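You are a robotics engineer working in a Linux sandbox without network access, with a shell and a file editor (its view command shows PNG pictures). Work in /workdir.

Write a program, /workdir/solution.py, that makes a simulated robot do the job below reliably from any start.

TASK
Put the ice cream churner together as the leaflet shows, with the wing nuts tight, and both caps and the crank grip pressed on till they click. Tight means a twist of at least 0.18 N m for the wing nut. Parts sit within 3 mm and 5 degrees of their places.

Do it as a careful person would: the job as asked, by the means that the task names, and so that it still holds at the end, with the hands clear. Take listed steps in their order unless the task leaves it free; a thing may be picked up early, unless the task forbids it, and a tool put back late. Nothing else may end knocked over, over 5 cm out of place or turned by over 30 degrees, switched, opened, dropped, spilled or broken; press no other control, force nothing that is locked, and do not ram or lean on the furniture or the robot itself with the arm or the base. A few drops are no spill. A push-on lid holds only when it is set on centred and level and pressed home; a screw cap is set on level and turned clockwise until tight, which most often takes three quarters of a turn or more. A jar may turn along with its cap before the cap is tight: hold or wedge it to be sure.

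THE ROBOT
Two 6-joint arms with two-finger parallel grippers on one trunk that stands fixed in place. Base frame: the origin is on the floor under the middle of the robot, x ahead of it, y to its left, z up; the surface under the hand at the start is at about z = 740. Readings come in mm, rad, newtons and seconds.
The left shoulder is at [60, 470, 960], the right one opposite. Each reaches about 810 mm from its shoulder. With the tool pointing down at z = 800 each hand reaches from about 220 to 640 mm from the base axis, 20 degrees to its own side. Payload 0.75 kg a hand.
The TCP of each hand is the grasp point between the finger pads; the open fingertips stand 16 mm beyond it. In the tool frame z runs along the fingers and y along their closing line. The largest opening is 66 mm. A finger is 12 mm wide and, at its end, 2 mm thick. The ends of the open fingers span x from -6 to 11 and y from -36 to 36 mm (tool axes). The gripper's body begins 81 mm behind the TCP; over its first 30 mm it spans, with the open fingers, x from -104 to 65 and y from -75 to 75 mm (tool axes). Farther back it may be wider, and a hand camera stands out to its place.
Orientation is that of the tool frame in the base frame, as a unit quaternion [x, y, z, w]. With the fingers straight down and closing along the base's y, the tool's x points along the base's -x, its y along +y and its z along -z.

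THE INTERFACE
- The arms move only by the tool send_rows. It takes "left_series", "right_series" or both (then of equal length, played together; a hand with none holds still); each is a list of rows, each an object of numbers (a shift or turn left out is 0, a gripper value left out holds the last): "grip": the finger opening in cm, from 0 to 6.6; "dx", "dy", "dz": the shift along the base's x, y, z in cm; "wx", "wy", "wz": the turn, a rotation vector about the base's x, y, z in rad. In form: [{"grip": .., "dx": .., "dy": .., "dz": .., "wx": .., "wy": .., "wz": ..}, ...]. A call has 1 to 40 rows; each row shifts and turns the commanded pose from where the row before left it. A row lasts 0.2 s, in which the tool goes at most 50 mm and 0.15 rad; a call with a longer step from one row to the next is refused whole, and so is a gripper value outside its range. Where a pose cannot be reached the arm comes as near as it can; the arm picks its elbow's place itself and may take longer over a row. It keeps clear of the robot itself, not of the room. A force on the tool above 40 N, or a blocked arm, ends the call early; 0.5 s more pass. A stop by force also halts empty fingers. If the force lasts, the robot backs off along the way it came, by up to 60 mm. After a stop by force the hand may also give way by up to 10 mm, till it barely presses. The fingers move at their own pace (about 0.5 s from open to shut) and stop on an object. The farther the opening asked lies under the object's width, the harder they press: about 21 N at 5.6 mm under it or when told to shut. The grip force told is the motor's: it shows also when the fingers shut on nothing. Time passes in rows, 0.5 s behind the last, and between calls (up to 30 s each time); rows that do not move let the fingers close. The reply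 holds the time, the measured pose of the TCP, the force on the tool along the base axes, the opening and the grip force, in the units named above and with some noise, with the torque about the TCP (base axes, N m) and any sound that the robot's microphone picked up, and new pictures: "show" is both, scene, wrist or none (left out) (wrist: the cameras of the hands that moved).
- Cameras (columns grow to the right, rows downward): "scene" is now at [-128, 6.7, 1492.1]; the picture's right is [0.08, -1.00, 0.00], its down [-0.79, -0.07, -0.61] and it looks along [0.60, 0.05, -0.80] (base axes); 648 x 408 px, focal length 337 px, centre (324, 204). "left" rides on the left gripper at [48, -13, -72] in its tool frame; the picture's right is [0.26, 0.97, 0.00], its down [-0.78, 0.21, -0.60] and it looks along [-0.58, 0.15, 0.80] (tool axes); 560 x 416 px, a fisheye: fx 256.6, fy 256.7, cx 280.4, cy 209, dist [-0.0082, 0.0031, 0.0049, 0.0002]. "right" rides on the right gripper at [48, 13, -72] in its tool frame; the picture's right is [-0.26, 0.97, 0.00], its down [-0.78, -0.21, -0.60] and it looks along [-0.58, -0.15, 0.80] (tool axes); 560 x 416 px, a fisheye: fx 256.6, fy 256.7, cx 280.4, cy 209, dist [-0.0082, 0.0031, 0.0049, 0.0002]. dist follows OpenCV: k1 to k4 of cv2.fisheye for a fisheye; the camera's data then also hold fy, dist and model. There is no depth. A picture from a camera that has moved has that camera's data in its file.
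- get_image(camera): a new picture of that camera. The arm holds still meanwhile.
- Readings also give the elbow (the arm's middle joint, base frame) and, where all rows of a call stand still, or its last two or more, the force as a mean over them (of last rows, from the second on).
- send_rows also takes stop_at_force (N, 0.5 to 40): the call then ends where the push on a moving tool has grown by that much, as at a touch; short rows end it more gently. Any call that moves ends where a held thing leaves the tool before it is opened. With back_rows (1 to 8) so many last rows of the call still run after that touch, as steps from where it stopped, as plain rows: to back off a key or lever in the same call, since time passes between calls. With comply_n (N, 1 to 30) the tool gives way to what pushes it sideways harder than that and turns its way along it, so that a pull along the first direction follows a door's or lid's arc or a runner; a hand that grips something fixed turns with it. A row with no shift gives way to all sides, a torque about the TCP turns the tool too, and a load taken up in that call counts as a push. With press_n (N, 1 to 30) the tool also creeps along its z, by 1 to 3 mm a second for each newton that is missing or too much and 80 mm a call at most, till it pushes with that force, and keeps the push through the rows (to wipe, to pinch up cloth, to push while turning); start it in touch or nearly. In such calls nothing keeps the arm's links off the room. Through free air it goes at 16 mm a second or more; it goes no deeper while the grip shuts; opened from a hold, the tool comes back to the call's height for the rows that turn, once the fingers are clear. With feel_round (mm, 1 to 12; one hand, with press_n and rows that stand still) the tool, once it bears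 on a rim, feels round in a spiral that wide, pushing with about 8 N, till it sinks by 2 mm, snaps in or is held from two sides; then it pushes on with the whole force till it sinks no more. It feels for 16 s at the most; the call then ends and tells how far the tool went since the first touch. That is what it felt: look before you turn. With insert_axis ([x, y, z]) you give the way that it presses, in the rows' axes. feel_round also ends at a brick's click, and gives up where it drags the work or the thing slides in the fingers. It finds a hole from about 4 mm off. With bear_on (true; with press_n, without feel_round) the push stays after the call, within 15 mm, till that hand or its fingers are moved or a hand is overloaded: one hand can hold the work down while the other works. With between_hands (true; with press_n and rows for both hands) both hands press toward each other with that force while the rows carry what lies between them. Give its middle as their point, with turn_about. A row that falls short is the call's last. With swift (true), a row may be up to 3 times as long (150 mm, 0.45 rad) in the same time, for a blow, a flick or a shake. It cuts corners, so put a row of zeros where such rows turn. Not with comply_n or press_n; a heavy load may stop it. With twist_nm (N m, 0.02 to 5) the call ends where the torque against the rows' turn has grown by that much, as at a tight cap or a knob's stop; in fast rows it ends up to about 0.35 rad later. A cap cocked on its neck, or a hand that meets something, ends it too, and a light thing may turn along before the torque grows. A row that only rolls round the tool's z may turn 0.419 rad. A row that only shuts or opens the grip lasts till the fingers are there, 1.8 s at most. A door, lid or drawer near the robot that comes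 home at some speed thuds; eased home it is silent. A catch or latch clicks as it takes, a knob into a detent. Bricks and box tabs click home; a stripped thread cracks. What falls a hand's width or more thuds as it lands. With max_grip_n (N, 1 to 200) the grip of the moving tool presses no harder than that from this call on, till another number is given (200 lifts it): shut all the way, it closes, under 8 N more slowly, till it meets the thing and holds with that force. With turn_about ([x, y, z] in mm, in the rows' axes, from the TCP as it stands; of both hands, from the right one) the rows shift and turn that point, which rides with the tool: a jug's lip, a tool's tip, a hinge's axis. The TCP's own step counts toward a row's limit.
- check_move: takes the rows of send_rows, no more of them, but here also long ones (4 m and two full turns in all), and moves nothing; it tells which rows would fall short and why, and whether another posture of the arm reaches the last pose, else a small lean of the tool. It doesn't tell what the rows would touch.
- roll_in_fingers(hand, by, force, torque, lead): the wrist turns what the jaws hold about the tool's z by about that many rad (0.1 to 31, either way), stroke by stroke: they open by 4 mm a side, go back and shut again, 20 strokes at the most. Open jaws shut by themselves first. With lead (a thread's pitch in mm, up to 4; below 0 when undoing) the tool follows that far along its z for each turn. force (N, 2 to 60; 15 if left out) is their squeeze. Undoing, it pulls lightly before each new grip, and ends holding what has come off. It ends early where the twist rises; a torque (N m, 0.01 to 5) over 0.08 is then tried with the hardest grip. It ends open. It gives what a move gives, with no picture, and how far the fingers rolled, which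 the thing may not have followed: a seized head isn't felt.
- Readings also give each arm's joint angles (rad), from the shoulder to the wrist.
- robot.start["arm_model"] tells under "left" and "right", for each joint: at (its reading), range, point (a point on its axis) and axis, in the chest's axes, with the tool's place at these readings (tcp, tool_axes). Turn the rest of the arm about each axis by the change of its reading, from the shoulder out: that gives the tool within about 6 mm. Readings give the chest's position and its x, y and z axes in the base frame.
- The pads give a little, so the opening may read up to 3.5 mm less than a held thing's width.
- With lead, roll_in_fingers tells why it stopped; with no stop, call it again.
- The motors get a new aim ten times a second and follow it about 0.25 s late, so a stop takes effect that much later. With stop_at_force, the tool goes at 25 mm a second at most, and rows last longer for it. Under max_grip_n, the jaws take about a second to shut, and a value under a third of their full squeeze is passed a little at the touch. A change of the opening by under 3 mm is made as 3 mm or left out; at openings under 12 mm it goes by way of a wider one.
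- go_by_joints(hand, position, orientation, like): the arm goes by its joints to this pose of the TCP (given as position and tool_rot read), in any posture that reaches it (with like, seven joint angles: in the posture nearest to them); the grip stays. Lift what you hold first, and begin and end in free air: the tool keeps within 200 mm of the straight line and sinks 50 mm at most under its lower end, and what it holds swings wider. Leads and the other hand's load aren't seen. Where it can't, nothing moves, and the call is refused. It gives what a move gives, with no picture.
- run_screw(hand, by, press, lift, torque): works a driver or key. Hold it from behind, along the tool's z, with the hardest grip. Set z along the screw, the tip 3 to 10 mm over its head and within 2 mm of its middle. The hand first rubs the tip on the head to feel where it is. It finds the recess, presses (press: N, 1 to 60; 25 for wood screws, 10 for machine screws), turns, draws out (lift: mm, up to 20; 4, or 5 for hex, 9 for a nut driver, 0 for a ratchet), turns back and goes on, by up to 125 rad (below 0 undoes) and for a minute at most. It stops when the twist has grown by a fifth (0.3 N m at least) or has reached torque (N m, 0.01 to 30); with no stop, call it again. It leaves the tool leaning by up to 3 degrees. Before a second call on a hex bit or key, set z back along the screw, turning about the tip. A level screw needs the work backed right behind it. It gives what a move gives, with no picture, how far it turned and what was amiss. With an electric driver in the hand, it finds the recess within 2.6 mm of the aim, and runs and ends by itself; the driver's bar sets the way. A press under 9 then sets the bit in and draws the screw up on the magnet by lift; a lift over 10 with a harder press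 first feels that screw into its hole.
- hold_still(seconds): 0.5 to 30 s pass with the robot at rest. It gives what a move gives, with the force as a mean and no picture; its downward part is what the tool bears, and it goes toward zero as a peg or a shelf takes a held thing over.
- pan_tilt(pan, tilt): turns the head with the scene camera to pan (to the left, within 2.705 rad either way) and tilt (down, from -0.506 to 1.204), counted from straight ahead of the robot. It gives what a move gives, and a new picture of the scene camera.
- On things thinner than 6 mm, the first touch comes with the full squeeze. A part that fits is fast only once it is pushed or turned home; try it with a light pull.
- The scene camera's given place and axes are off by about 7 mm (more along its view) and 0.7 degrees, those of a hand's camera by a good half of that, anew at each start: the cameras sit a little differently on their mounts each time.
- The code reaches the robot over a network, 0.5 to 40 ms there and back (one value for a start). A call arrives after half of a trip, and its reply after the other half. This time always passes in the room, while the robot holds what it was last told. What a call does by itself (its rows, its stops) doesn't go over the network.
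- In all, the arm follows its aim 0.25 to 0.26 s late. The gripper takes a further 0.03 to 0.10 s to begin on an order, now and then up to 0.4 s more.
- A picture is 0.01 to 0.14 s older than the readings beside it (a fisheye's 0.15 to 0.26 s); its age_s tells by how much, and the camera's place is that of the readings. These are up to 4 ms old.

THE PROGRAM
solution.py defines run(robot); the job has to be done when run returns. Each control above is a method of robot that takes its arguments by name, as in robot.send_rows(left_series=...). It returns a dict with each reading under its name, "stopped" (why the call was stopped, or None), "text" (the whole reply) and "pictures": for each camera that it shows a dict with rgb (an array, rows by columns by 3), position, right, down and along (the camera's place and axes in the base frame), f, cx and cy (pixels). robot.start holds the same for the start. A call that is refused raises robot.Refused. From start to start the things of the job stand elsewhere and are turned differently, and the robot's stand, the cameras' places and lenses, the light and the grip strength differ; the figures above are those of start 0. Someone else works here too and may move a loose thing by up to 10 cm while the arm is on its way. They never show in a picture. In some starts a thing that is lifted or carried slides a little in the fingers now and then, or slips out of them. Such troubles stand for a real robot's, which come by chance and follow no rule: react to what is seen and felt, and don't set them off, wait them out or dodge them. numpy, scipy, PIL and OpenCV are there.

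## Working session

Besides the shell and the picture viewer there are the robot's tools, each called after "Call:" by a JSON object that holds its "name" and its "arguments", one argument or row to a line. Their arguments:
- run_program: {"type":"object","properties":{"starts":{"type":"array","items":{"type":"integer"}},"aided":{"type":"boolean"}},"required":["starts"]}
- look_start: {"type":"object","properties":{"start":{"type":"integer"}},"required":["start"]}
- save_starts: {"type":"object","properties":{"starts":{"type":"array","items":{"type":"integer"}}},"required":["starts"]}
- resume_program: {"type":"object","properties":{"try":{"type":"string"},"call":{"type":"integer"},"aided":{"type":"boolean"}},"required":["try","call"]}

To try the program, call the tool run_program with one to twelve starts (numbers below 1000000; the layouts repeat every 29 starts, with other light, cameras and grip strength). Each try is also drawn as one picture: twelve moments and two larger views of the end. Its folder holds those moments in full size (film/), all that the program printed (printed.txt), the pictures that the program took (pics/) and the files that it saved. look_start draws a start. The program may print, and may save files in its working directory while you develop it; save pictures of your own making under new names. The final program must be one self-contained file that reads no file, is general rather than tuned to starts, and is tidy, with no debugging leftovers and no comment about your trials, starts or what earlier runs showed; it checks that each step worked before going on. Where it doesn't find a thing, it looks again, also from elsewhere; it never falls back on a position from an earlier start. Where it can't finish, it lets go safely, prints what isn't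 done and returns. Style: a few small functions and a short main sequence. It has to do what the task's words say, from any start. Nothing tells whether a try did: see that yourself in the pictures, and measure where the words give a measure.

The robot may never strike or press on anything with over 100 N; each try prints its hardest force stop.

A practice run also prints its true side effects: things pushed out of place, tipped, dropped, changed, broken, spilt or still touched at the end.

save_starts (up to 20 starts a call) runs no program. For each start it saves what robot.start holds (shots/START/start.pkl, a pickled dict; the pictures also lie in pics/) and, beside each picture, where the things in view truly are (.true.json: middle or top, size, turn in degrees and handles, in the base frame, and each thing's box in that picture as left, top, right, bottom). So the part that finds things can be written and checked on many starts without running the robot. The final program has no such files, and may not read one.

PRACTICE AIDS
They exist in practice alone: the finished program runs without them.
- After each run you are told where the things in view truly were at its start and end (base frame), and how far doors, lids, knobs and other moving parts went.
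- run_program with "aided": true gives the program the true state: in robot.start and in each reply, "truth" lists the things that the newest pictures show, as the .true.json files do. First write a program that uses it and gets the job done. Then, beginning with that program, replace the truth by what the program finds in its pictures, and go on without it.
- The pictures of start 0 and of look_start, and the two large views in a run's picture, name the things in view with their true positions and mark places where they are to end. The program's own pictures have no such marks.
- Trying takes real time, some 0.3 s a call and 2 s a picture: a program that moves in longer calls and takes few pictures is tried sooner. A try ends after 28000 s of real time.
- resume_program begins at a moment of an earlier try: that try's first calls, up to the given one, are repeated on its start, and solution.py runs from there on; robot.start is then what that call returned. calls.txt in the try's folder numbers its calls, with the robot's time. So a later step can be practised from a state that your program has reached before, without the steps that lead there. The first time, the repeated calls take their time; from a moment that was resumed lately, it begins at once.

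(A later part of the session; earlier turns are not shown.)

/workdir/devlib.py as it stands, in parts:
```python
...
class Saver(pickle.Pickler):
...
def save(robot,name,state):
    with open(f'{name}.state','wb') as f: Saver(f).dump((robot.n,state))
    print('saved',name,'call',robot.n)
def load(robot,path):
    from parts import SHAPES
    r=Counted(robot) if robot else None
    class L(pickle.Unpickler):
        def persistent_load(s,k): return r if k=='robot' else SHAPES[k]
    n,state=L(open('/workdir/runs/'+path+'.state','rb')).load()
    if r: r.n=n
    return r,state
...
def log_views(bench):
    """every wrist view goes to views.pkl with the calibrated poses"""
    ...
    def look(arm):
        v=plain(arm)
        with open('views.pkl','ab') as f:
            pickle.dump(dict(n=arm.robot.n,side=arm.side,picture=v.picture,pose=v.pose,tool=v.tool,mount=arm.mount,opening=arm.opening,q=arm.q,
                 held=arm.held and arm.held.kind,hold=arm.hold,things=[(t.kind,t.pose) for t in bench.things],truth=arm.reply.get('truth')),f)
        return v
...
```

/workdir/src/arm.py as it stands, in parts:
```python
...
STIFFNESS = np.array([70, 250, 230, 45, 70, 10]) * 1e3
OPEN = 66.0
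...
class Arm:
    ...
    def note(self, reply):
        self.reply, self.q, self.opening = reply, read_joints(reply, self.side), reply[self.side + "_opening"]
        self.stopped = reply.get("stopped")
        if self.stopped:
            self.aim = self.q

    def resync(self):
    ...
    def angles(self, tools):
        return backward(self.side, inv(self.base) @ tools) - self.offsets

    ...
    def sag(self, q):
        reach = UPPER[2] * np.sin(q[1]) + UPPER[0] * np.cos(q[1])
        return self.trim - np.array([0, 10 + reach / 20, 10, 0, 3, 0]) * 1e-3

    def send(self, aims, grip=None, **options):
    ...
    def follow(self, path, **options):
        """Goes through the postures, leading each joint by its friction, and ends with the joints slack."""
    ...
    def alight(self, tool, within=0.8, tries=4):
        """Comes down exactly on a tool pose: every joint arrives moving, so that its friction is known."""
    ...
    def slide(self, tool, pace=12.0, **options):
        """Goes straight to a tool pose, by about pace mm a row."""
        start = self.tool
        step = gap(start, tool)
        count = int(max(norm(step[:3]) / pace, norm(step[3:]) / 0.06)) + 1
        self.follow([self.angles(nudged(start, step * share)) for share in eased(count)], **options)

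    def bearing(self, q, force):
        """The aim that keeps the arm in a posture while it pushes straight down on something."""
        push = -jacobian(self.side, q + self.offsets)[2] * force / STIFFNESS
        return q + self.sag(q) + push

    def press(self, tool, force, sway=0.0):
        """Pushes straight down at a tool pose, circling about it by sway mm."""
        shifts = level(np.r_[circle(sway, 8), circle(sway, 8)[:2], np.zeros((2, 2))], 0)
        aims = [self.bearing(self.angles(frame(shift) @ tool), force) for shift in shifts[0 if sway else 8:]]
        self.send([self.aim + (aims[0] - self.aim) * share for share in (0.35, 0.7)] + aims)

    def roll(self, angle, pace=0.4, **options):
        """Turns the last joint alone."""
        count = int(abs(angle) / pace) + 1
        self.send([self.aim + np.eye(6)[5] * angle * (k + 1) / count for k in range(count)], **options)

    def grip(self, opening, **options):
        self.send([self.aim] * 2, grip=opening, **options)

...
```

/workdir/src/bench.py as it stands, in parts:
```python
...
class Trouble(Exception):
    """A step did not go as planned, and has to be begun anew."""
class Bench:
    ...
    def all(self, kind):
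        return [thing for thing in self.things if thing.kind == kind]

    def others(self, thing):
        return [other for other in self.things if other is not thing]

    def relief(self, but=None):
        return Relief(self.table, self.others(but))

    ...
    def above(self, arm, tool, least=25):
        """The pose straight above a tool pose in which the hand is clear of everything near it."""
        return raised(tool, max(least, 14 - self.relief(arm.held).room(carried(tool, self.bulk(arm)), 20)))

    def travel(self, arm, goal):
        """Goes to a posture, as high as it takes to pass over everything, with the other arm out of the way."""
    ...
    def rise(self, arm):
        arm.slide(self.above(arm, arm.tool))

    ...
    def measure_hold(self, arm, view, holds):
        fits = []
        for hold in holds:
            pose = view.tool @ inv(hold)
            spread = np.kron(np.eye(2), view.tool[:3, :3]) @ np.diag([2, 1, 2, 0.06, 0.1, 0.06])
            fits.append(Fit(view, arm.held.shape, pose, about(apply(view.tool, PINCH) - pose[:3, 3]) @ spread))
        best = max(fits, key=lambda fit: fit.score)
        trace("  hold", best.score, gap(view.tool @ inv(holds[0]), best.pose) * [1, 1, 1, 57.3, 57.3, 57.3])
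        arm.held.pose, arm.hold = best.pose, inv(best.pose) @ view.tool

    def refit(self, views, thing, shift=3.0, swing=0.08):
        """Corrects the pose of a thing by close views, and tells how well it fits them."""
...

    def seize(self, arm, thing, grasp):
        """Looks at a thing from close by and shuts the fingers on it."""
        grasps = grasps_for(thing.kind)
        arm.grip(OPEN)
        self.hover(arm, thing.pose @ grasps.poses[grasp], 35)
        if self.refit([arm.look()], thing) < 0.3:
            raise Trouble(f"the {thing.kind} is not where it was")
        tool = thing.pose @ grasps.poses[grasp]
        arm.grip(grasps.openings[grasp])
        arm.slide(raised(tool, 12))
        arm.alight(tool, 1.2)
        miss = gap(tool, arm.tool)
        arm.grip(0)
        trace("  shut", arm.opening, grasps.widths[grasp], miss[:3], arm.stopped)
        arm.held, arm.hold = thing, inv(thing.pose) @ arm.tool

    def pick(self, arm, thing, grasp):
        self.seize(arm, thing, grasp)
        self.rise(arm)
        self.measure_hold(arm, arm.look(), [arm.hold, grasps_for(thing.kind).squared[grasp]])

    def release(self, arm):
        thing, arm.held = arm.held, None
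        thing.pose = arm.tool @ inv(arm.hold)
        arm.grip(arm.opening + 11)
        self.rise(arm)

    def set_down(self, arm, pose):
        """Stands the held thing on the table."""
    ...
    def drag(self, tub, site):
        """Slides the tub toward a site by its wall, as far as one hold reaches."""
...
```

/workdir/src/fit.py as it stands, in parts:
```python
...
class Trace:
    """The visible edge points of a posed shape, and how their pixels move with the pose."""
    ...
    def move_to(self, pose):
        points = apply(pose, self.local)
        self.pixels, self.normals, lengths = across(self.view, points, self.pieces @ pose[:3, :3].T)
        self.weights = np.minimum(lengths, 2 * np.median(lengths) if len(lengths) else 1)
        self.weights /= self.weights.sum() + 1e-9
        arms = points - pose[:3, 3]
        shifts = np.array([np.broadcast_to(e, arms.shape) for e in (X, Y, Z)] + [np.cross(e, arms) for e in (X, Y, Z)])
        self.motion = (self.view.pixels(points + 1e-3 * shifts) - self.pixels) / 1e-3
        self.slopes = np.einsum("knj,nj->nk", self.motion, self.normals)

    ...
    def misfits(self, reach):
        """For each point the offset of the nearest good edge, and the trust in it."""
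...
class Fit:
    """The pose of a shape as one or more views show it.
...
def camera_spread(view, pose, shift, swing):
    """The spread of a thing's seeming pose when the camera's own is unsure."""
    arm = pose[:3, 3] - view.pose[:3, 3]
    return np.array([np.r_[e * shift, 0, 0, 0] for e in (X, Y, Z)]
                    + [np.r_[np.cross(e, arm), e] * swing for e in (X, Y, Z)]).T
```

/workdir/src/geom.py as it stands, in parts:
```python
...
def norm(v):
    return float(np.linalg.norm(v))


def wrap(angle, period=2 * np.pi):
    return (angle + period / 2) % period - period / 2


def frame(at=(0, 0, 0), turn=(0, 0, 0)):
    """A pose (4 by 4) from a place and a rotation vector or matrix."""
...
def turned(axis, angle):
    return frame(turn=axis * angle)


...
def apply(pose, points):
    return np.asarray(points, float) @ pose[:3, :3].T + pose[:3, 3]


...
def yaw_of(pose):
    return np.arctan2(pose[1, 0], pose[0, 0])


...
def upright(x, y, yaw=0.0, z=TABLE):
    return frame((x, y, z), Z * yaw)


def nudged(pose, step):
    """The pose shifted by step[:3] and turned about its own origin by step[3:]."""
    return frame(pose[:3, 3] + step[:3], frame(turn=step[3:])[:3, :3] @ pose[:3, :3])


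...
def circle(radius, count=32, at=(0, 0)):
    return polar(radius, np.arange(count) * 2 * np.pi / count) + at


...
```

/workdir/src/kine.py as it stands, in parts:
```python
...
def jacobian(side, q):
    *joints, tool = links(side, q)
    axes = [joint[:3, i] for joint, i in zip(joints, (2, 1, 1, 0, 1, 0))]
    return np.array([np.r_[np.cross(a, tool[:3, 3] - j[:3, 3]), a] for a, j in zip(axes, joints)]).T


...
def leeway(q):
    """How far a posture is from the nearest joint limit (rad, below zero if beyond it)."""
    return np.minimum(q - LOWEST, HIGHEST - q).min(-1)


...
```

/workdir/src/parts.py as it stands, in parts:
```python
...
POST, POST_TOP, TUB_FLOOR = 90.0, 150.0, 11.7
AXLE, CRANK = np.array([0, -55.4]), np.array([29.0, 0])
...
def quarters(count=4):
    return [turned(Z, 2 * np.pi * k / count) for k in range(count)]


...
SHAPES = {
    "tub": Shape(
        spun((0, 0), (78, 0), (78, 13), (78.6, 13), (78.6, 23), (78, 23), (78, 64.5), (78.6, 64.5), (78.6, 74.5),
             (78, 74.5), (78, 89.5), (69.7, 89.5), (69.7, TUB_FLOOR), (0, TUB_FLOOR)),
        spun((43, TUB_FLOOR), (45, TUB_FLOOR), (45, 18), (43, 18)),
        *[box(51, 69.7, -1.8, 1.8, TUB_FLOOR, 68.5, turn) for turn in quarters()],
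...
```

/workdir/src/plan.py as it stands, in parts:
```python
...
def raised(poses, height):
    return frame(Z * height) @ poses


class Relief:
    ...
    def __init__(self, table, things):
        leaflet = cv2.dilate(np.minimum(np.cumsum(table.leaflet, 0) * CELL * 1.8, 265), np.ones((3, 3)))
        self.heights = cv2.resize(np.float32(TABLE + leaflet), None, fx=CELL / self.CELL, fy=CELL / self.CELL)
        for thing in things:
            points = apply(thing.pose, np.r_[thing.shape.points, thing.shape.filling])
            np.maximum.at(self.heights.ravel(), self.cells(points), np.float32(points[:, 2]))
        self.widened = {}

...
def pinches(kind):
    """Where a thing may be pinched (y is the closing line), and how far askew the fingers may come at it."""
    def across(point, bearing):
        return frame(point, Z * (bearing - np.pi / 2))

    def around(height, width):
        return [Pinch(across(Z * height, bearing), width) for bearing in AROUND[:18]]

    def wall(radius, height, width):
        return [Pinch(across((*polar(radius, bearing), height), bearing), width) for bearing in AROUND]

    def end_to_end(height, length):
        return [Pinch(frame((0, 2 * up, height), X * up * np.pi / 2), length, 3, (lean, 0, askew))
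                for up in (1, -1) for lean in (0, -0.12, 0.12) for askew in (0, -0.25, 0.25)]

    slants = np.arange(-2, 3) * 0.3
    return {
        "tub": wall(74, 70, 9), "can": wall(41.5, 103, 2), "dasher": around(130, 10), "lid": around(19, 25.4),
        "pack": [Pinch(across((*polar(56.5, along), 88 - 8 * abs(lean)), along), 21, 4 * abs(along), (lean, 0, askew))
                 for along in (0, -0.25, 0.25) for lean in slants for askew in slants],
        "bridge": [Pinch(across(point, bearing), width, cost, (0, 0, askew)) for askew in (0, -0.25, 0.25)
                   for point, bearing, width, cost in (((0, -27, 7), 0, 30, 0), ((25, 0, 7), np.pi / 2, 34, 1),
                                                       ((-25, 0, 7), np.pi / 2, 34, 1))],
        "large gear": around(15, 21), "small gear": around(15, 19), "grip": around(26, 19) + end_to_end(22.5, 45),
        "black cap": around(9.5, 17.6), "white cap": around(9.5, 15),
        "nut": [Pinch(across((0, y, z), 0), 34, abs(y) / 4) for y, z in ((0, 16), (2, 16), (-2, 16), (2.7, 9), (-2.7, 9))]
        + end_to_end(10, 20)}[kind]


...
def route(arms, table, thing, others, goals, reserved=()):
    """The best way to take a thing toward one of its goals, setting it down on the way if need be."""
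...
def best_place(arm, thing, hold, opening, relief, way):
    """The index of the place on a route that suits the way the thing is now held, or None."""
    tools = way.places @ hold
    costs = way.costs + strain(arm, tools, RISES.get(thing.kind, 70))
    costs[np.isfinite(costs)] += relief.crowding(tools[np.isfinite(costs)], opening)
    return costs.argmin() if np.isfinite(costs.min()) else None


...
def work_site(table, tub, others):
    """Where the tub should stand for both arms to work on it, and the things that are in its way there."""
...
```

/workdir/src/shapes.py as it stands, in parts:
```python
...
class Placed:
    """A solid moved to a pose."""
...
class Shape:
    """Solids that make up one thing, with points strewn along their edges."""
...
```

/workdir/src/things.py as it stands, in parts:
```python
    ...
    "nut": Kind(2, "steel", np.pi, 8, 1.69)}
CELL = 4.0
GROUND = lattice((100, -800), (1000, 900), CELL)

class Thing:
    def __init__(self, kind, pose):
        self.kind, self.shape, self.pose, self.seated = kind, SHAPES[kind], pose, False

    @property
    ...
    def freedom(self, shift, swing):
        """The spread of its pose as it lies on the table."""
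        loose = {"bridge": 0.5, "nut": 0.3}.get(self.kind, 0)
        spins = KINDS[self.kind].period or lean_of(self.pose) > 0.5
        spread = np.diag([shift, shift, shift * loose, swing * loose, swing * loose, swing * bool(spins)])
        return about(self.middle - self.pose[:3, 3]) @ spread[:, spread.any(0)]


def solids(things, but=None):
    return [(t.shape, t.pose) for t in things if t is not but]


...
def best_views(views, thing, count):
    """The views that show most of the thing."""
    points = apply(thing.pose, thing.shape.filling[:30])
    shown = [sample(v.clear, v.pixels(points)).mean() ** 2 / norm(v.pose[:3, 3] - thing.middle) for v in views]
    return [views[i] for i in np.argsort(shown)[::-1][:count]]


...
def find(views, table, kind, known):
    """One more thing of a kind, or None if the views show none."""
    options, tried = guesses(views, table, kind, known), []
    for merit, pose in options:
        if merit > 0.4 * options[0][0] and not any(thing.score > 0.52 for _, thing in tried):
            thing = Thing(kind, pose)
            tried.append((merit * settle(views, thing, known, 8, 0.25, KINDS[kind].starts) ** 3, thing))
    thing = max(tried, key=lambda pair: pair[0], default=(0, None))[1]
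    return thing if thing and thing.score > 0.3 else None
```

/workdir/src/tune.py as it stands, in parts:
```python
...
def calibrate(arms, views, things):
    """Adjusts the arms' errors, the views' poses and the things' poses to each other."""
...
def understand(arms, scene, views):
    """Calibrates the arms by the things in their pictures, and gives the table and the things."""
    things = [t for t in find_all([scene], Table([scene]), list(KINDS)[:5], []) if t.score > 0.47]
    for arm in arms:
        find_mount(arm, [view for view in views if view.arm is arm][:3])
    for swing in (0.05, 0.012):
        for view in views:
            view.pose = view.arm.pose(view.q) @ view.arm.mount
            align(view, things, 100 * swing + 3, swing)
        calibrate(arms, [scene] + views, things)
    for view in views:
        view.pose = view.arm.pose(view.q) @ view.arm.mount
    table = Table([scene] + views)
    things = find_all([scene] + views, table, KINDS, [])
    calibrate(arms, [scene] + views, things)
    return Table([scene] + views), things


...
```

```bash
cd /workdir && python3 - <<'E'
s=open('src/things.py').read()
s=s.replace('''CELL = 4.0
''','''ALIKE = {"large gear": quarters(32), "small gear": quarters(12)[:3], "grip": [np.eye(4), frame(Z * 45, X * np.pi)]}
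CELL = 4.0
''')
s=s.replace('''self.kind, self.shape, self.pose, self.seated = kind, SHAPES[kind], pose, False
''','''self.kind, self.shape, self.pose, self.seated, self.votes = kind, SHAPES[kind], pose, False, 0
''')
s=s.replace('''def solids(things, but=None):''','''def orient(views, thing, others=()):
    """Chooses among the poses in which a thing looks nearly alike, by the last of its solids, which tells them apart."""
    if thing.kind not in ALIKE:
        return
    sign, votes = Shape(thing.shape.solids[-1], spacing=0.5), np.zeros(len(ALIKE[thing.kind]))
    for i, turn in enumerate(ALIKE[thing.kind]):
        pose = thing.pose @ turn
        if thing.kind == "grip":
            pose = Fit(views, sign, pose, (1, 1, 0.5, 0, 0, 0), others, wide=False).pose
        for view in views:
            trace = Trace(view, sign, pose, [(thing.shape, pose), *others], 2000)
            if len(trace.index):
                votes[i] += (trace.misfits(1.2)[1] - 0.2) @ trace.lengths
    best = (thing.votes + votes).argmax()
    print("   votes", np.sort(votes)[::-1][:3].round(), votes[0].round(), best)
    thing.pose, thing.votes = thing.pose @ ALIKE[thing.kind][best], np.roll(thing.votes + votes, -best)


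def solids(things, but=None):''')
s=s.replace('''    return thing if thing and thing.score > 0.3 else None''','''    return thing if thing and thing.score > 0.3 else None''')
open('src/things.py','w').write(s)
s=open('src/fit.py').read()
s=s.replace('''self.pixels, self.normals, lengths = across(self.view, points, self.pieces @ pose[:3, :3].T)
        self.weights = np.minimum(lengths, 2 * np.median(lengths) if len(lengths) else 1)''','''self.pixels, self.normals, self.lengths = across(self.view, points, self.pieces @ pose[:3, :3].T)
        self.weights = np.minimum(self.lengths, 2 * np.median(self.lengths) if len(points) else 1)''')
open('src/fit.py','w').write(s)
s=open('src/tune.py').read()
s=s.replace('''    calibrate(arms, [scene] + views, things)
    return Table''','''    for thing in things:
        orient(best_views(views, thing, 6), thing, solids(things, thing))
    calibrate(arms, [scene] + views, things)
    return Table''')
open('src/tune.py','w').write(s)
s=open('src/plan.py').read()
s=s.replace('''34, abs(y) / 4) for y, z in''','''34, 0.5 * (abs(y) == 2)) for y, z in''')
open('src/plan.py','w').write(s)
s=open('src/arm.py').read()
a=s.index('    def bearing('); b=s.index('    def roll(')
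s=s[:a]+'''    def press(self, tool, force):
        """Pushes straight down at a tool pose, then eases off."""
        q = self.angles(tool)
        rest, push = q + self.sag(q), -jacobian(self.side, q + self.offsets)[2] * force / STIFFNESS
        self.send([rest + push * share for share in (0.15, 0.3, 0.45, 0.6, 0.75, 0.9, 1, 1, 1, 1, 0.7, 0.4, 0.15)])

'''+s[b:]
open('src/arm.py','w').write(s)

s=open('src/bench.py').read()
s=s.replace('''        arm.held.pose, arm.hold = best.pose, inv(best.pose) @ view.tool
''','''        arm.held.pose = best.pose
        orient([view], arm.held)
        arm.hold = inv(arm.held.pose) @ view.tool
''')
s=s.replace('''    def seize(self''','''    def track_churner(self, views):
        """Corrects the pose of the tub, and with it those of all the parts seated in it."""
        tub = self.all("tub")[0]
        parts = [thing for thing in self.things if thing.seated or thing is tub]
        group = Shape(*[Placed(solid, inv(tub.pose) @ t.pose) for t in parts for solid in t.shape.solids], spacing=3)
        fit = Fit(views, group, tub.pose, np.c_[tub.freedom(4, 0.06), camera_spread(views[0], tub.pose, 0.3, 0.001)])
        trace("  churner", fit.score, gap(tub.pose, fit.pose) * [1, 1, 1, 57.3, 57.3, 57.3])
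        shift = upright(*fit.pose[:2, 3], yaw_of(fit.pose)) @ inv(tub.pose)
        for part in parts:
            part.pose = shift @ part.pose

    def seize(self''')
s=s.replace('''        if self.refit([arm.look()], thing) < 0.3:
            raise Trouble(f"the {thing.kind} is not where it was")
''','''        view, expected = arm.look(), thing.pose
        if self.refit([view], thing) < 0.3:
            raise Trouble(f"the {thing.kind} is not where it was")
        orient([view], thing, solids(self.things, thing))
        if norm(gap(expected, thing.pose) * np.repeat([1, 40], 3)) > 8:
            raise Trouble(f"the {thing.kind} lies otherwise than thought")
''')
open('src/bench.py','w').write(s)
E
cat > src/job.py <<'E'
from bench import *


# ---------------------------------------------------------------- the churner

Seat = namedtuple("Seat", "base at turns entries twist")
SEATS = {  # on what a part sits and where, in how many turns, the heights at which it enters, and its play about z
    "pack": Seat("tub", (0, 0, TUB_FLOOR), 4, (78, 57), 0), "can": Seat("tub", (0, 0, TUB_FLOOR), 24, (96,), 0),
    "dasher": Seat("can", (0, 0, 4.3), 4, (110,), 0), "lid": Seat("can", (0, 0, 109), 24, (66, 36, 6), 0),
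    "bridge": Seat("tub", (0, 0, POST_TOP), 2, (38, 16, 7), 0), "nut": Seat("bridge", (POST, 0, 8), 24, (), 0),
    "small gear": Seat("bridge", (0, 0, 8), 4, (30, 17), 0.1),
    "large gear": Seat("bridge", (*AXLE, 9), 1, (29, 7), 0.03), "grip": Seat("large gear", (*CRANK, 8), 24, (20,), 0),
    "black cap": Seat("bridge", (*AXLE, 29), 24, (9,), 0), "white cap": Seat("bridge", (0, 0, 28), 24, (10,), 0)}
CLICKING = ("grip", "black cap", "white cap")
PECKS = np.r_[[(0, 0, 0), (0, 0, 1), (0, 0, -1)], np.c_[circle(2, 5), [0, 2, -2, 1, -1]]]


def levelled(pose):
    return upright(*pose[:2, 3], yaw_of(pose), pose[2, 3])


def base_pose(bench, kind):
    base = levelled(bench.all(SEATS[kind].base)[0].pose)
    return frame(base[:3, 3], bench.all("tub")[0].pose[:3, :3]) if kind == "dasher" else base


def seats(bench, kind):
    """The poses in which a part of that kind may yet be seated."""
    base, seat = base_pose(bench, kind), SEATS[kind]
    local = [frame(seat.at) @ turn @ turned(Z, np.pi / 4 * (kind == "pack")) for turn in quarters(seat.turns)]
    if kind == "nut":
        local += [turned(Z, np.pi) @ pose for pose in local]
    taken = [thing.middle for thing in bench.all(kind) if thing.seated]
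    return np.array([base @ pose for pose in local
                     if all(norm(apply(base @ pose, SHAPES[kind].middle) - middle) > 30 for middle in taken)])


def sight(bench, arm, seat):
    """Looks at a seat from both sides of the hand and from above it, and gives its corrected pose."""
    kind, views = arm.held.kind, []
    local, tool = inv(base_pose(bench, kind)) @ seat, bench.above(arm, seat @ arm.hold)
    for side in (1, -1, 0):
        q = arm.angles(bench.above(arm, frame(tool[:3, :3] @ (-20 * abs(side), 60 * side, 0) * (1, 1, 0)) @ tool, 0))
        if leeway(q) > 0 or not side:
            bench.travel(arm, q)
            views.append(bench.look(arm))
    bench.track_churner(views)
    bench.refit(views, bench.all(SEATS[kind].base)[0], 1.5, 0.02)
    return base_pose(bench, kind) @ local


def height_above(arm, seat):
    return (arm.tool @ inv(arm.hold))[2, 3] - seat[2, 3]


def poise(arm, seat, height):
    """Brings the held thing to rest exactly above its seat."""
    tool = raised(seat, height) @ arm.hold
    if arm.tool[2, 3] > tool[2, 3] + 16:
        arm.slide(raised(tool, 10))
    arm.alight(tool)
    trace("  over", height, gap(tool, arm.tool)[:3], arm.stopped)


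def sink(arm, seat, height):
    """Lowers the held thing to a height above its seat, helps it on if it sticks, and tells if it got there."""
    arm.slide(raised(seat, height) @ arm.hold, pace=6)
    trace("  sink", height, gap(seat, arm.tool @ inv(arm.hold))[:3], arm.stopped, arm.reply[arm.side + "_wrist_force"])
    if height_above(arm, seat) > height + 3:
        arm.press(raised(seat, height_above(arm, seat) - 1) @ arm.hold, 10)
        trace("  push", gap(seat, arm.tool @ inv(arm.hold))[:3], arm.stopped)
    return height_above(arm, seat) < height + 3


def enter(arm, seat, entry, first):
    """Gets the held thing past an entry, pecking round about if it is held up there."""
    for x, y, turn in PECKS:
        tried = nudged(seat, np.array([x, y, 0, 0, 0, turn * SEATS[arm.held.kind].twist]))
        if first or x or y or turn:
            poise(arm, tried, entry + 4)
        if sink(arm, tried, entry - 6):
            return tried
    raise Trouble(f"the {arm.held.kind} does not go in")


def click(arm, seat):
    """Presses the held thing down till it clicks."""
    for force in (16, 24, 30, 35):
        arm.press(raised(seat, height_above(arm, seat) - 1) @ arm.hold, force)
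        trace("  press", force, gap(seat, arm.tool @ inv(arm.hold))[:3], arm.stopped, arm.heard)
        if "click" in arm.heard:
            return
    raise Trouble(f"the {arm.held.kind} does not click")


def screw(bench, arm, seat):
    """Starts the held nut on its stud, then takes it by its flat sides and runs it down till it is tight."""
    seat = seat @ turned(Z, arm.angles(seat @ arm.hold)[5] + 2.5)
    poise(arm, seat, 12)
    sink(arm, seat, 3)
    arm.roll(1.5 * np.pi)
    trace("  started", gap(seat, arm.tool @ inv(arm.hold))[:3])
    bench.look(arm)
    if not 3 < height_above(arm, seat) < 6.6:
        raise Trouble("the nut does not take")
    q = arm.angles(seat @ arm.hold)
    arm.grip(46)
    for _ in range(20):
        arm.follow([np.r_[q[:5], angle] for angle in np.linspace(arm.q[5], q[5], 34)[1:]][2::3], grip=46)
        arm.grip(0)
        arm.roll(np.pi, 0.2, twist_nm=0.22)
        trace("  stroke", arm.q[5], arm.opening, arm.reply[arm.side + "_moment"][2], arm.stopped)
        if arm.stopped:
            arm.roll(0.6, 0.04, twist_nm=0.25)
            trace("  proof", arm.q[5], arm.reply[arm.side + "_moment"][2], arm.stopped)
        if arm.stopped:
            arm.grip(46)
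            return
        arm.grip(46)
    raise Trouble("the nut does not get tight")


def insert(bench, arm, seat):
    thing, seat = arm.held, sight(bench, arm, seat)
    if thing.kind == "large gear":
        small = wrap(yaw_of(inv(seat) @ bench.all("small gear")[0].pose), np.pi / 6)
        seat = seat @ turned(Z, -small * 12 / 32)
    for i, entry in enumerate(SEATS[thing.kind].entries):
        if thing.kind == "small gear" and i == 1 or thing.kind == "large gear" and i == 1:
            arm.slide(raised(seat, entry + 4) @ arm.hold, pace=6)
        seat = upright(*seat[:2, 3], yaw_of(enter(arm, seat, entry, i == 0)), seat[2, 3])
        if i == 0:
            bench.look(arm)
    if thing.kind == "nut":
        screw(bench, arm, seat)
    elif thing.kind in CLICKING:
        sink(arm, seat, 0)
        click(arm, seat)
    elif not sink(arm, seat, -0.5):
        raise Trouble(f"the {thing.kind} does not go home")
    if thing.kind == "nut":
        thing.pose, arm.held = upright(*seat[:2, 3], yaw_of(arm.tool @ inv(arm.hold)) + np.pi / 2, seat[2, 3]), None
        bench.rise(arm)
    else:
        bench.look(arm)
        bench.release(arm)
        thing.pose = seat
    arm.grip(OPEN)
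    thing.seated, view = True, arm.look()
    bench.track_churner([view])
    bench.refit([view], thing, 1.5, 0.2 if thing.kind == "nut" else 0.05)


def carry(bench, things, goals, reserved=()):
    """Takes one of the things to a goal, or to a spot on the way there."""
    thing, way = min(((t, route(bench.arms, bench.table, t, bench.others(t), goals, reserved)) for t in things),
                     key=lambda pair: pair[1].cost)
    trace("carry", thing.kind, way.arm.side, way.cost, thing.middle)
    bench.pick(way.arm, thing, way.grasp)
    place = best_place(way.arm, thing, way.arm.hold, way.arm.opening + 11, bench.relief(thing), way)
    if place < len(goals):
        insert(bench, way.arm, goals[place])
    else:
        bench.set_down(way.arm, way.places[place])


def place_tub(bench):
    tub = bench.all("tub")[0]
    for _ in range(9):
        site, blockers = work_site(bench.table, tub, bench.others(tub))
        trace("site", site[:2, 3], yaw_of(site), [t.kind for t in blockers])
        if blockers:
            lane = [Thing("tub", nudged(tub.pose, gap(tub.pose, site) * k / 4)) for k in range(1, 5)]
            carry(bench, blockers, np.zeros((0, 4, 4)), lane)
        elif norm(gap(tub.pose, site)) > 1:
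            bench.drag(tub, site)
        else:
            return


def fit_part(bench, kind):
    count = sum(t.seated for t in bench.all(kind))
    for _ in range(5):
        try:
            carry(bench, [t for t in bench.all(kind) if not t.seated], seats(bench, kind))
        except Trouble as trouble:
            trace("TROUBLE", trouble)
            if any(arm.held for arm in bench.arms):
                raise
        if sum(t.seated for t in bench.all(kind)) > count:
            return
E
python3 - <<'E'
s=open('/workdir/src/arm.py').read()
s=s.replace('''        self.stopped = reply.get("stopped")
''','''        self.stopped = reply.get("stopped")
        self.heard = " ".join(line for line in reply.get("text", "").lower().split("\\n") if "sound" in line or "click" in line)
''')
open('/workdir/src/arm.py','w').write(s)
E
cat > solution.py <<'E'
import sys; sys.path.insert(0,'/workdir')
from devlib import *
from job import *
def run(robot):
    robot,bench=load(robot,'021_start5/bridge'); log_views(bench)
    for t in bench.things: t.votes=0
    for i,kind in enumerate(['nut','nut','small gear','large gear','grip','black cap','white cap']):
        fit_part(bench,kind); save(robot,kind.split()[0]+str(i),bench)
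E
```

```text
(no output)
```

Call:
{"name": "resume_program", "arguments": {
  "try": "021_start5",
  "call": 278
}}

```text
start 5: the program crashed; ended at 693 s after 15 calls; force stops 0; side effects: ch nut1 is still touched; picture: runs/026_start5/film.png
truly, at the start (base frame, mm): churn tub middle [325.0, 117.0, 823.0], turned -166.0 degrees; cold pack middle [513.0, 512.0, 789.0], turned -180.0 degrees; cold pack middle [361.0, 560.0, 789.0], turned -32.0 degrees; cold pack middle [556.0, 394.0, 789.0], turned 128.0 degrees; cold pack middle [467.0, 275.0, 789.0], turned 129.0 degrees; churn can middle [395.0, 439.0, 797.0], turned 8.0 degrees; churn dasher middle [246.0, 289.0, 826.0], turned 177.0 degrees; churn lid middle [240.0, 470.0, 753.0], turned -116.0 degrees; churn bridge middle [472.0, -157.0, 773.0], turned -83.0 degrees; small gear middle [521.0, 47.0, 750.0], turned 56.0 degrees; large gear middle [345.0, -238.0, 754.0], turned -1.0 degrees; wing nut middle [265.0, -362.0, 746.0], turned 109.0 degrees; wing nut middle [290.0, -91.0, 746.0], turned 53.0 degrees; white shaft cap middle [411.0, -12.0, 748.0], turned -27.0 degrees; black axle cap middle [371.0, -340.0, 748.0], turned 75.0 degrees; wooden crank grip middle [304.0, -150.0, 749.0], turned -178.0 degrees
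truly, at the end (base frame, mm): churn tub middle [273.0, 42.0, 823.0], turned -163.0 degrees; cold pack middle [296.0, 87.0, 801.0], turned 62.0 degrees; cold pack middle [318.0, 16.0, 801.0], turned -28.0 degrees; cold pack middle [251.0, -5.0, 801.0], turned -117.0 degrees; cold pack middle [227.0, 65.0, 801.0], turned 154.0 degrees; churn can middle [273.0, 41.0, 809.0], turned 121.0 degrees; churn dasher middle [273.0, 41.0, 842.0], turned -73.0 degrees; churn lid middle [273.0, 41.0, 874.0], turned 59.0 degrees; churn bridge middle [282.0, 15.0, 906.0], turned 17.0 degrees; small gear middle [521.0, 47.0, 750.0], turned 56.0 degrees; large gear middle [345.0, -238.0, 754.0], turned -1.0 degrees; wing nut middle [265.0, -362.0, 746.0], turned 109.0 degrees; wing nut middle [215.0, -233.0, 771.0], turned 47.0 degrees; black axle cap middle [371.0, -340.0, 748.0], turned 75.0 degrees; wooden crank grip middle [304.0, -150.0, 749.0], turned -178.0 degrees; wooden rest middle [501.0, -121.0, 747.0], turned -119.0 degrees
carry nut right 6.49 [287.43 -88.61 746.13]
  see nut 0.81 [-0.41  0.13  0.82  0.71  0.28  0.54]
  shut 32.3 34 [ 0.46 -0.17 -0.64] None
  hold 0.76 [ 0.09 -0.21 -0.18  0.5  -0.2  -1.26]
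  hold 0.75 [ 0.19 -0.23  0.39 -1.09  0.04  0.49]
Traceback (most recent call last):
  File "solution.py", line 8, in run
    fit_part(bench,kind); save(robot,kind.split()[0]+str(i),bench)
    ~~~~~~~~^^^^^^^^^^^^
  File "/workdir/src/job.py", line 185, in fit_part
    carry(bench, [t for t in bench.all(kind) if not t.seated], seats(bench, kind))
    ~~~~~^^^^^^^^^^^^^^^^^^^^^^^^^^^^^^^^^^^^^^^^^^^^^^^^^^^^^^^^^^^^^^^^^^^^^^^^^
  File "/workdir/src/job.py", line 164, in carry
    bench.set_down(way.arm, way.places[place])
    ~~~~~~~~~~~~~~^^^^^^^^^^^^^^^^^^^^^^^^^^^^
  File "/workdir/src/bench.py", line 145, in set_down
    arm.slide(raised(tool, 12))
    ~~~~~~~~~^^^^^^^^^^^^^^^^^^
  File "/workdir/src/arm.py", line 122, in slide
    self.follow([self.angles(nudged(start, step * share)) for share in eased(count)], **options)
    ~~~~~~~~~~~^^^^^^^^^^^^^^^^^^^^^^^^^^^^^^^^^^^^^^^^^^^^^^^^^^^^^^^^^^^^^^^^^^^^^^^^^^^^^^^^^
  File "/workdir/src/arm.py", line 88, in follow
    self.send(aims + [aims[-1], path[-1] + self.sag(path[-1])], **options)
    ~~~~~~~~~^^^^^^^^^^^^^^^^^^^^^^^^^^^^^^^^^^^^^^^^^^^^^^^^^^^^^^^^^^^^^
  File "/workdir/devlib.py", line 50, in logged
    q0=arm.q; send(arm,aims,*a,**k); r=arm.reply
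              ~~~~^^^^^^^^^^^^^^^^^
  File "/workdir/src/arm.py", line 77, in send
    self.note(self.robot.send_rows(**{self.side + "_series": rows[start:start + 40]}, **options))
              ~~~~~~~~~~~~~~~~~~~~^^^^^^^^^^^^^^^^^^^^^^^^^^^^^^^^^^^^^^^^^^^^^^^^^^^^^^^^^^^^^^
  File "/workdir/devlib.py", line 12, in call
    s.n+=1; return f(**kw)
                   ~^^^^^^
Refused: row 1 steps farther than a row can; nothing moved
```

```bash
cd /workdir; wc -l src/*.py; cat solution.py
```

```text
  152 src/arm.py
  174 src/bench.py
  119 src/fit.py
   92 src/geom.py
   34 src/hand.py
  191 src/job.py
   61 src/kine.py
   61 src/parts.py
  234 src/plan.py
  158 src/shapes.py
  148 src/things.py
  106 src/tune.py
  106 src/view.py
 1636 total
import sys; sys.path.insert(0,'/workdir')
from devlib import *
from job import *
def run(robot):
    robot,bench=load(robot,'021_start5/bridge'); log_views(bench)
    for t in bench.things: t.votes=0
    for i,kind in enumerate(['nut','nut','small gear','large gear','grip','black cap','white cap']):
        fit_part(bench,kind); save(robot,kind.split()[0]+str(i),bench)
```

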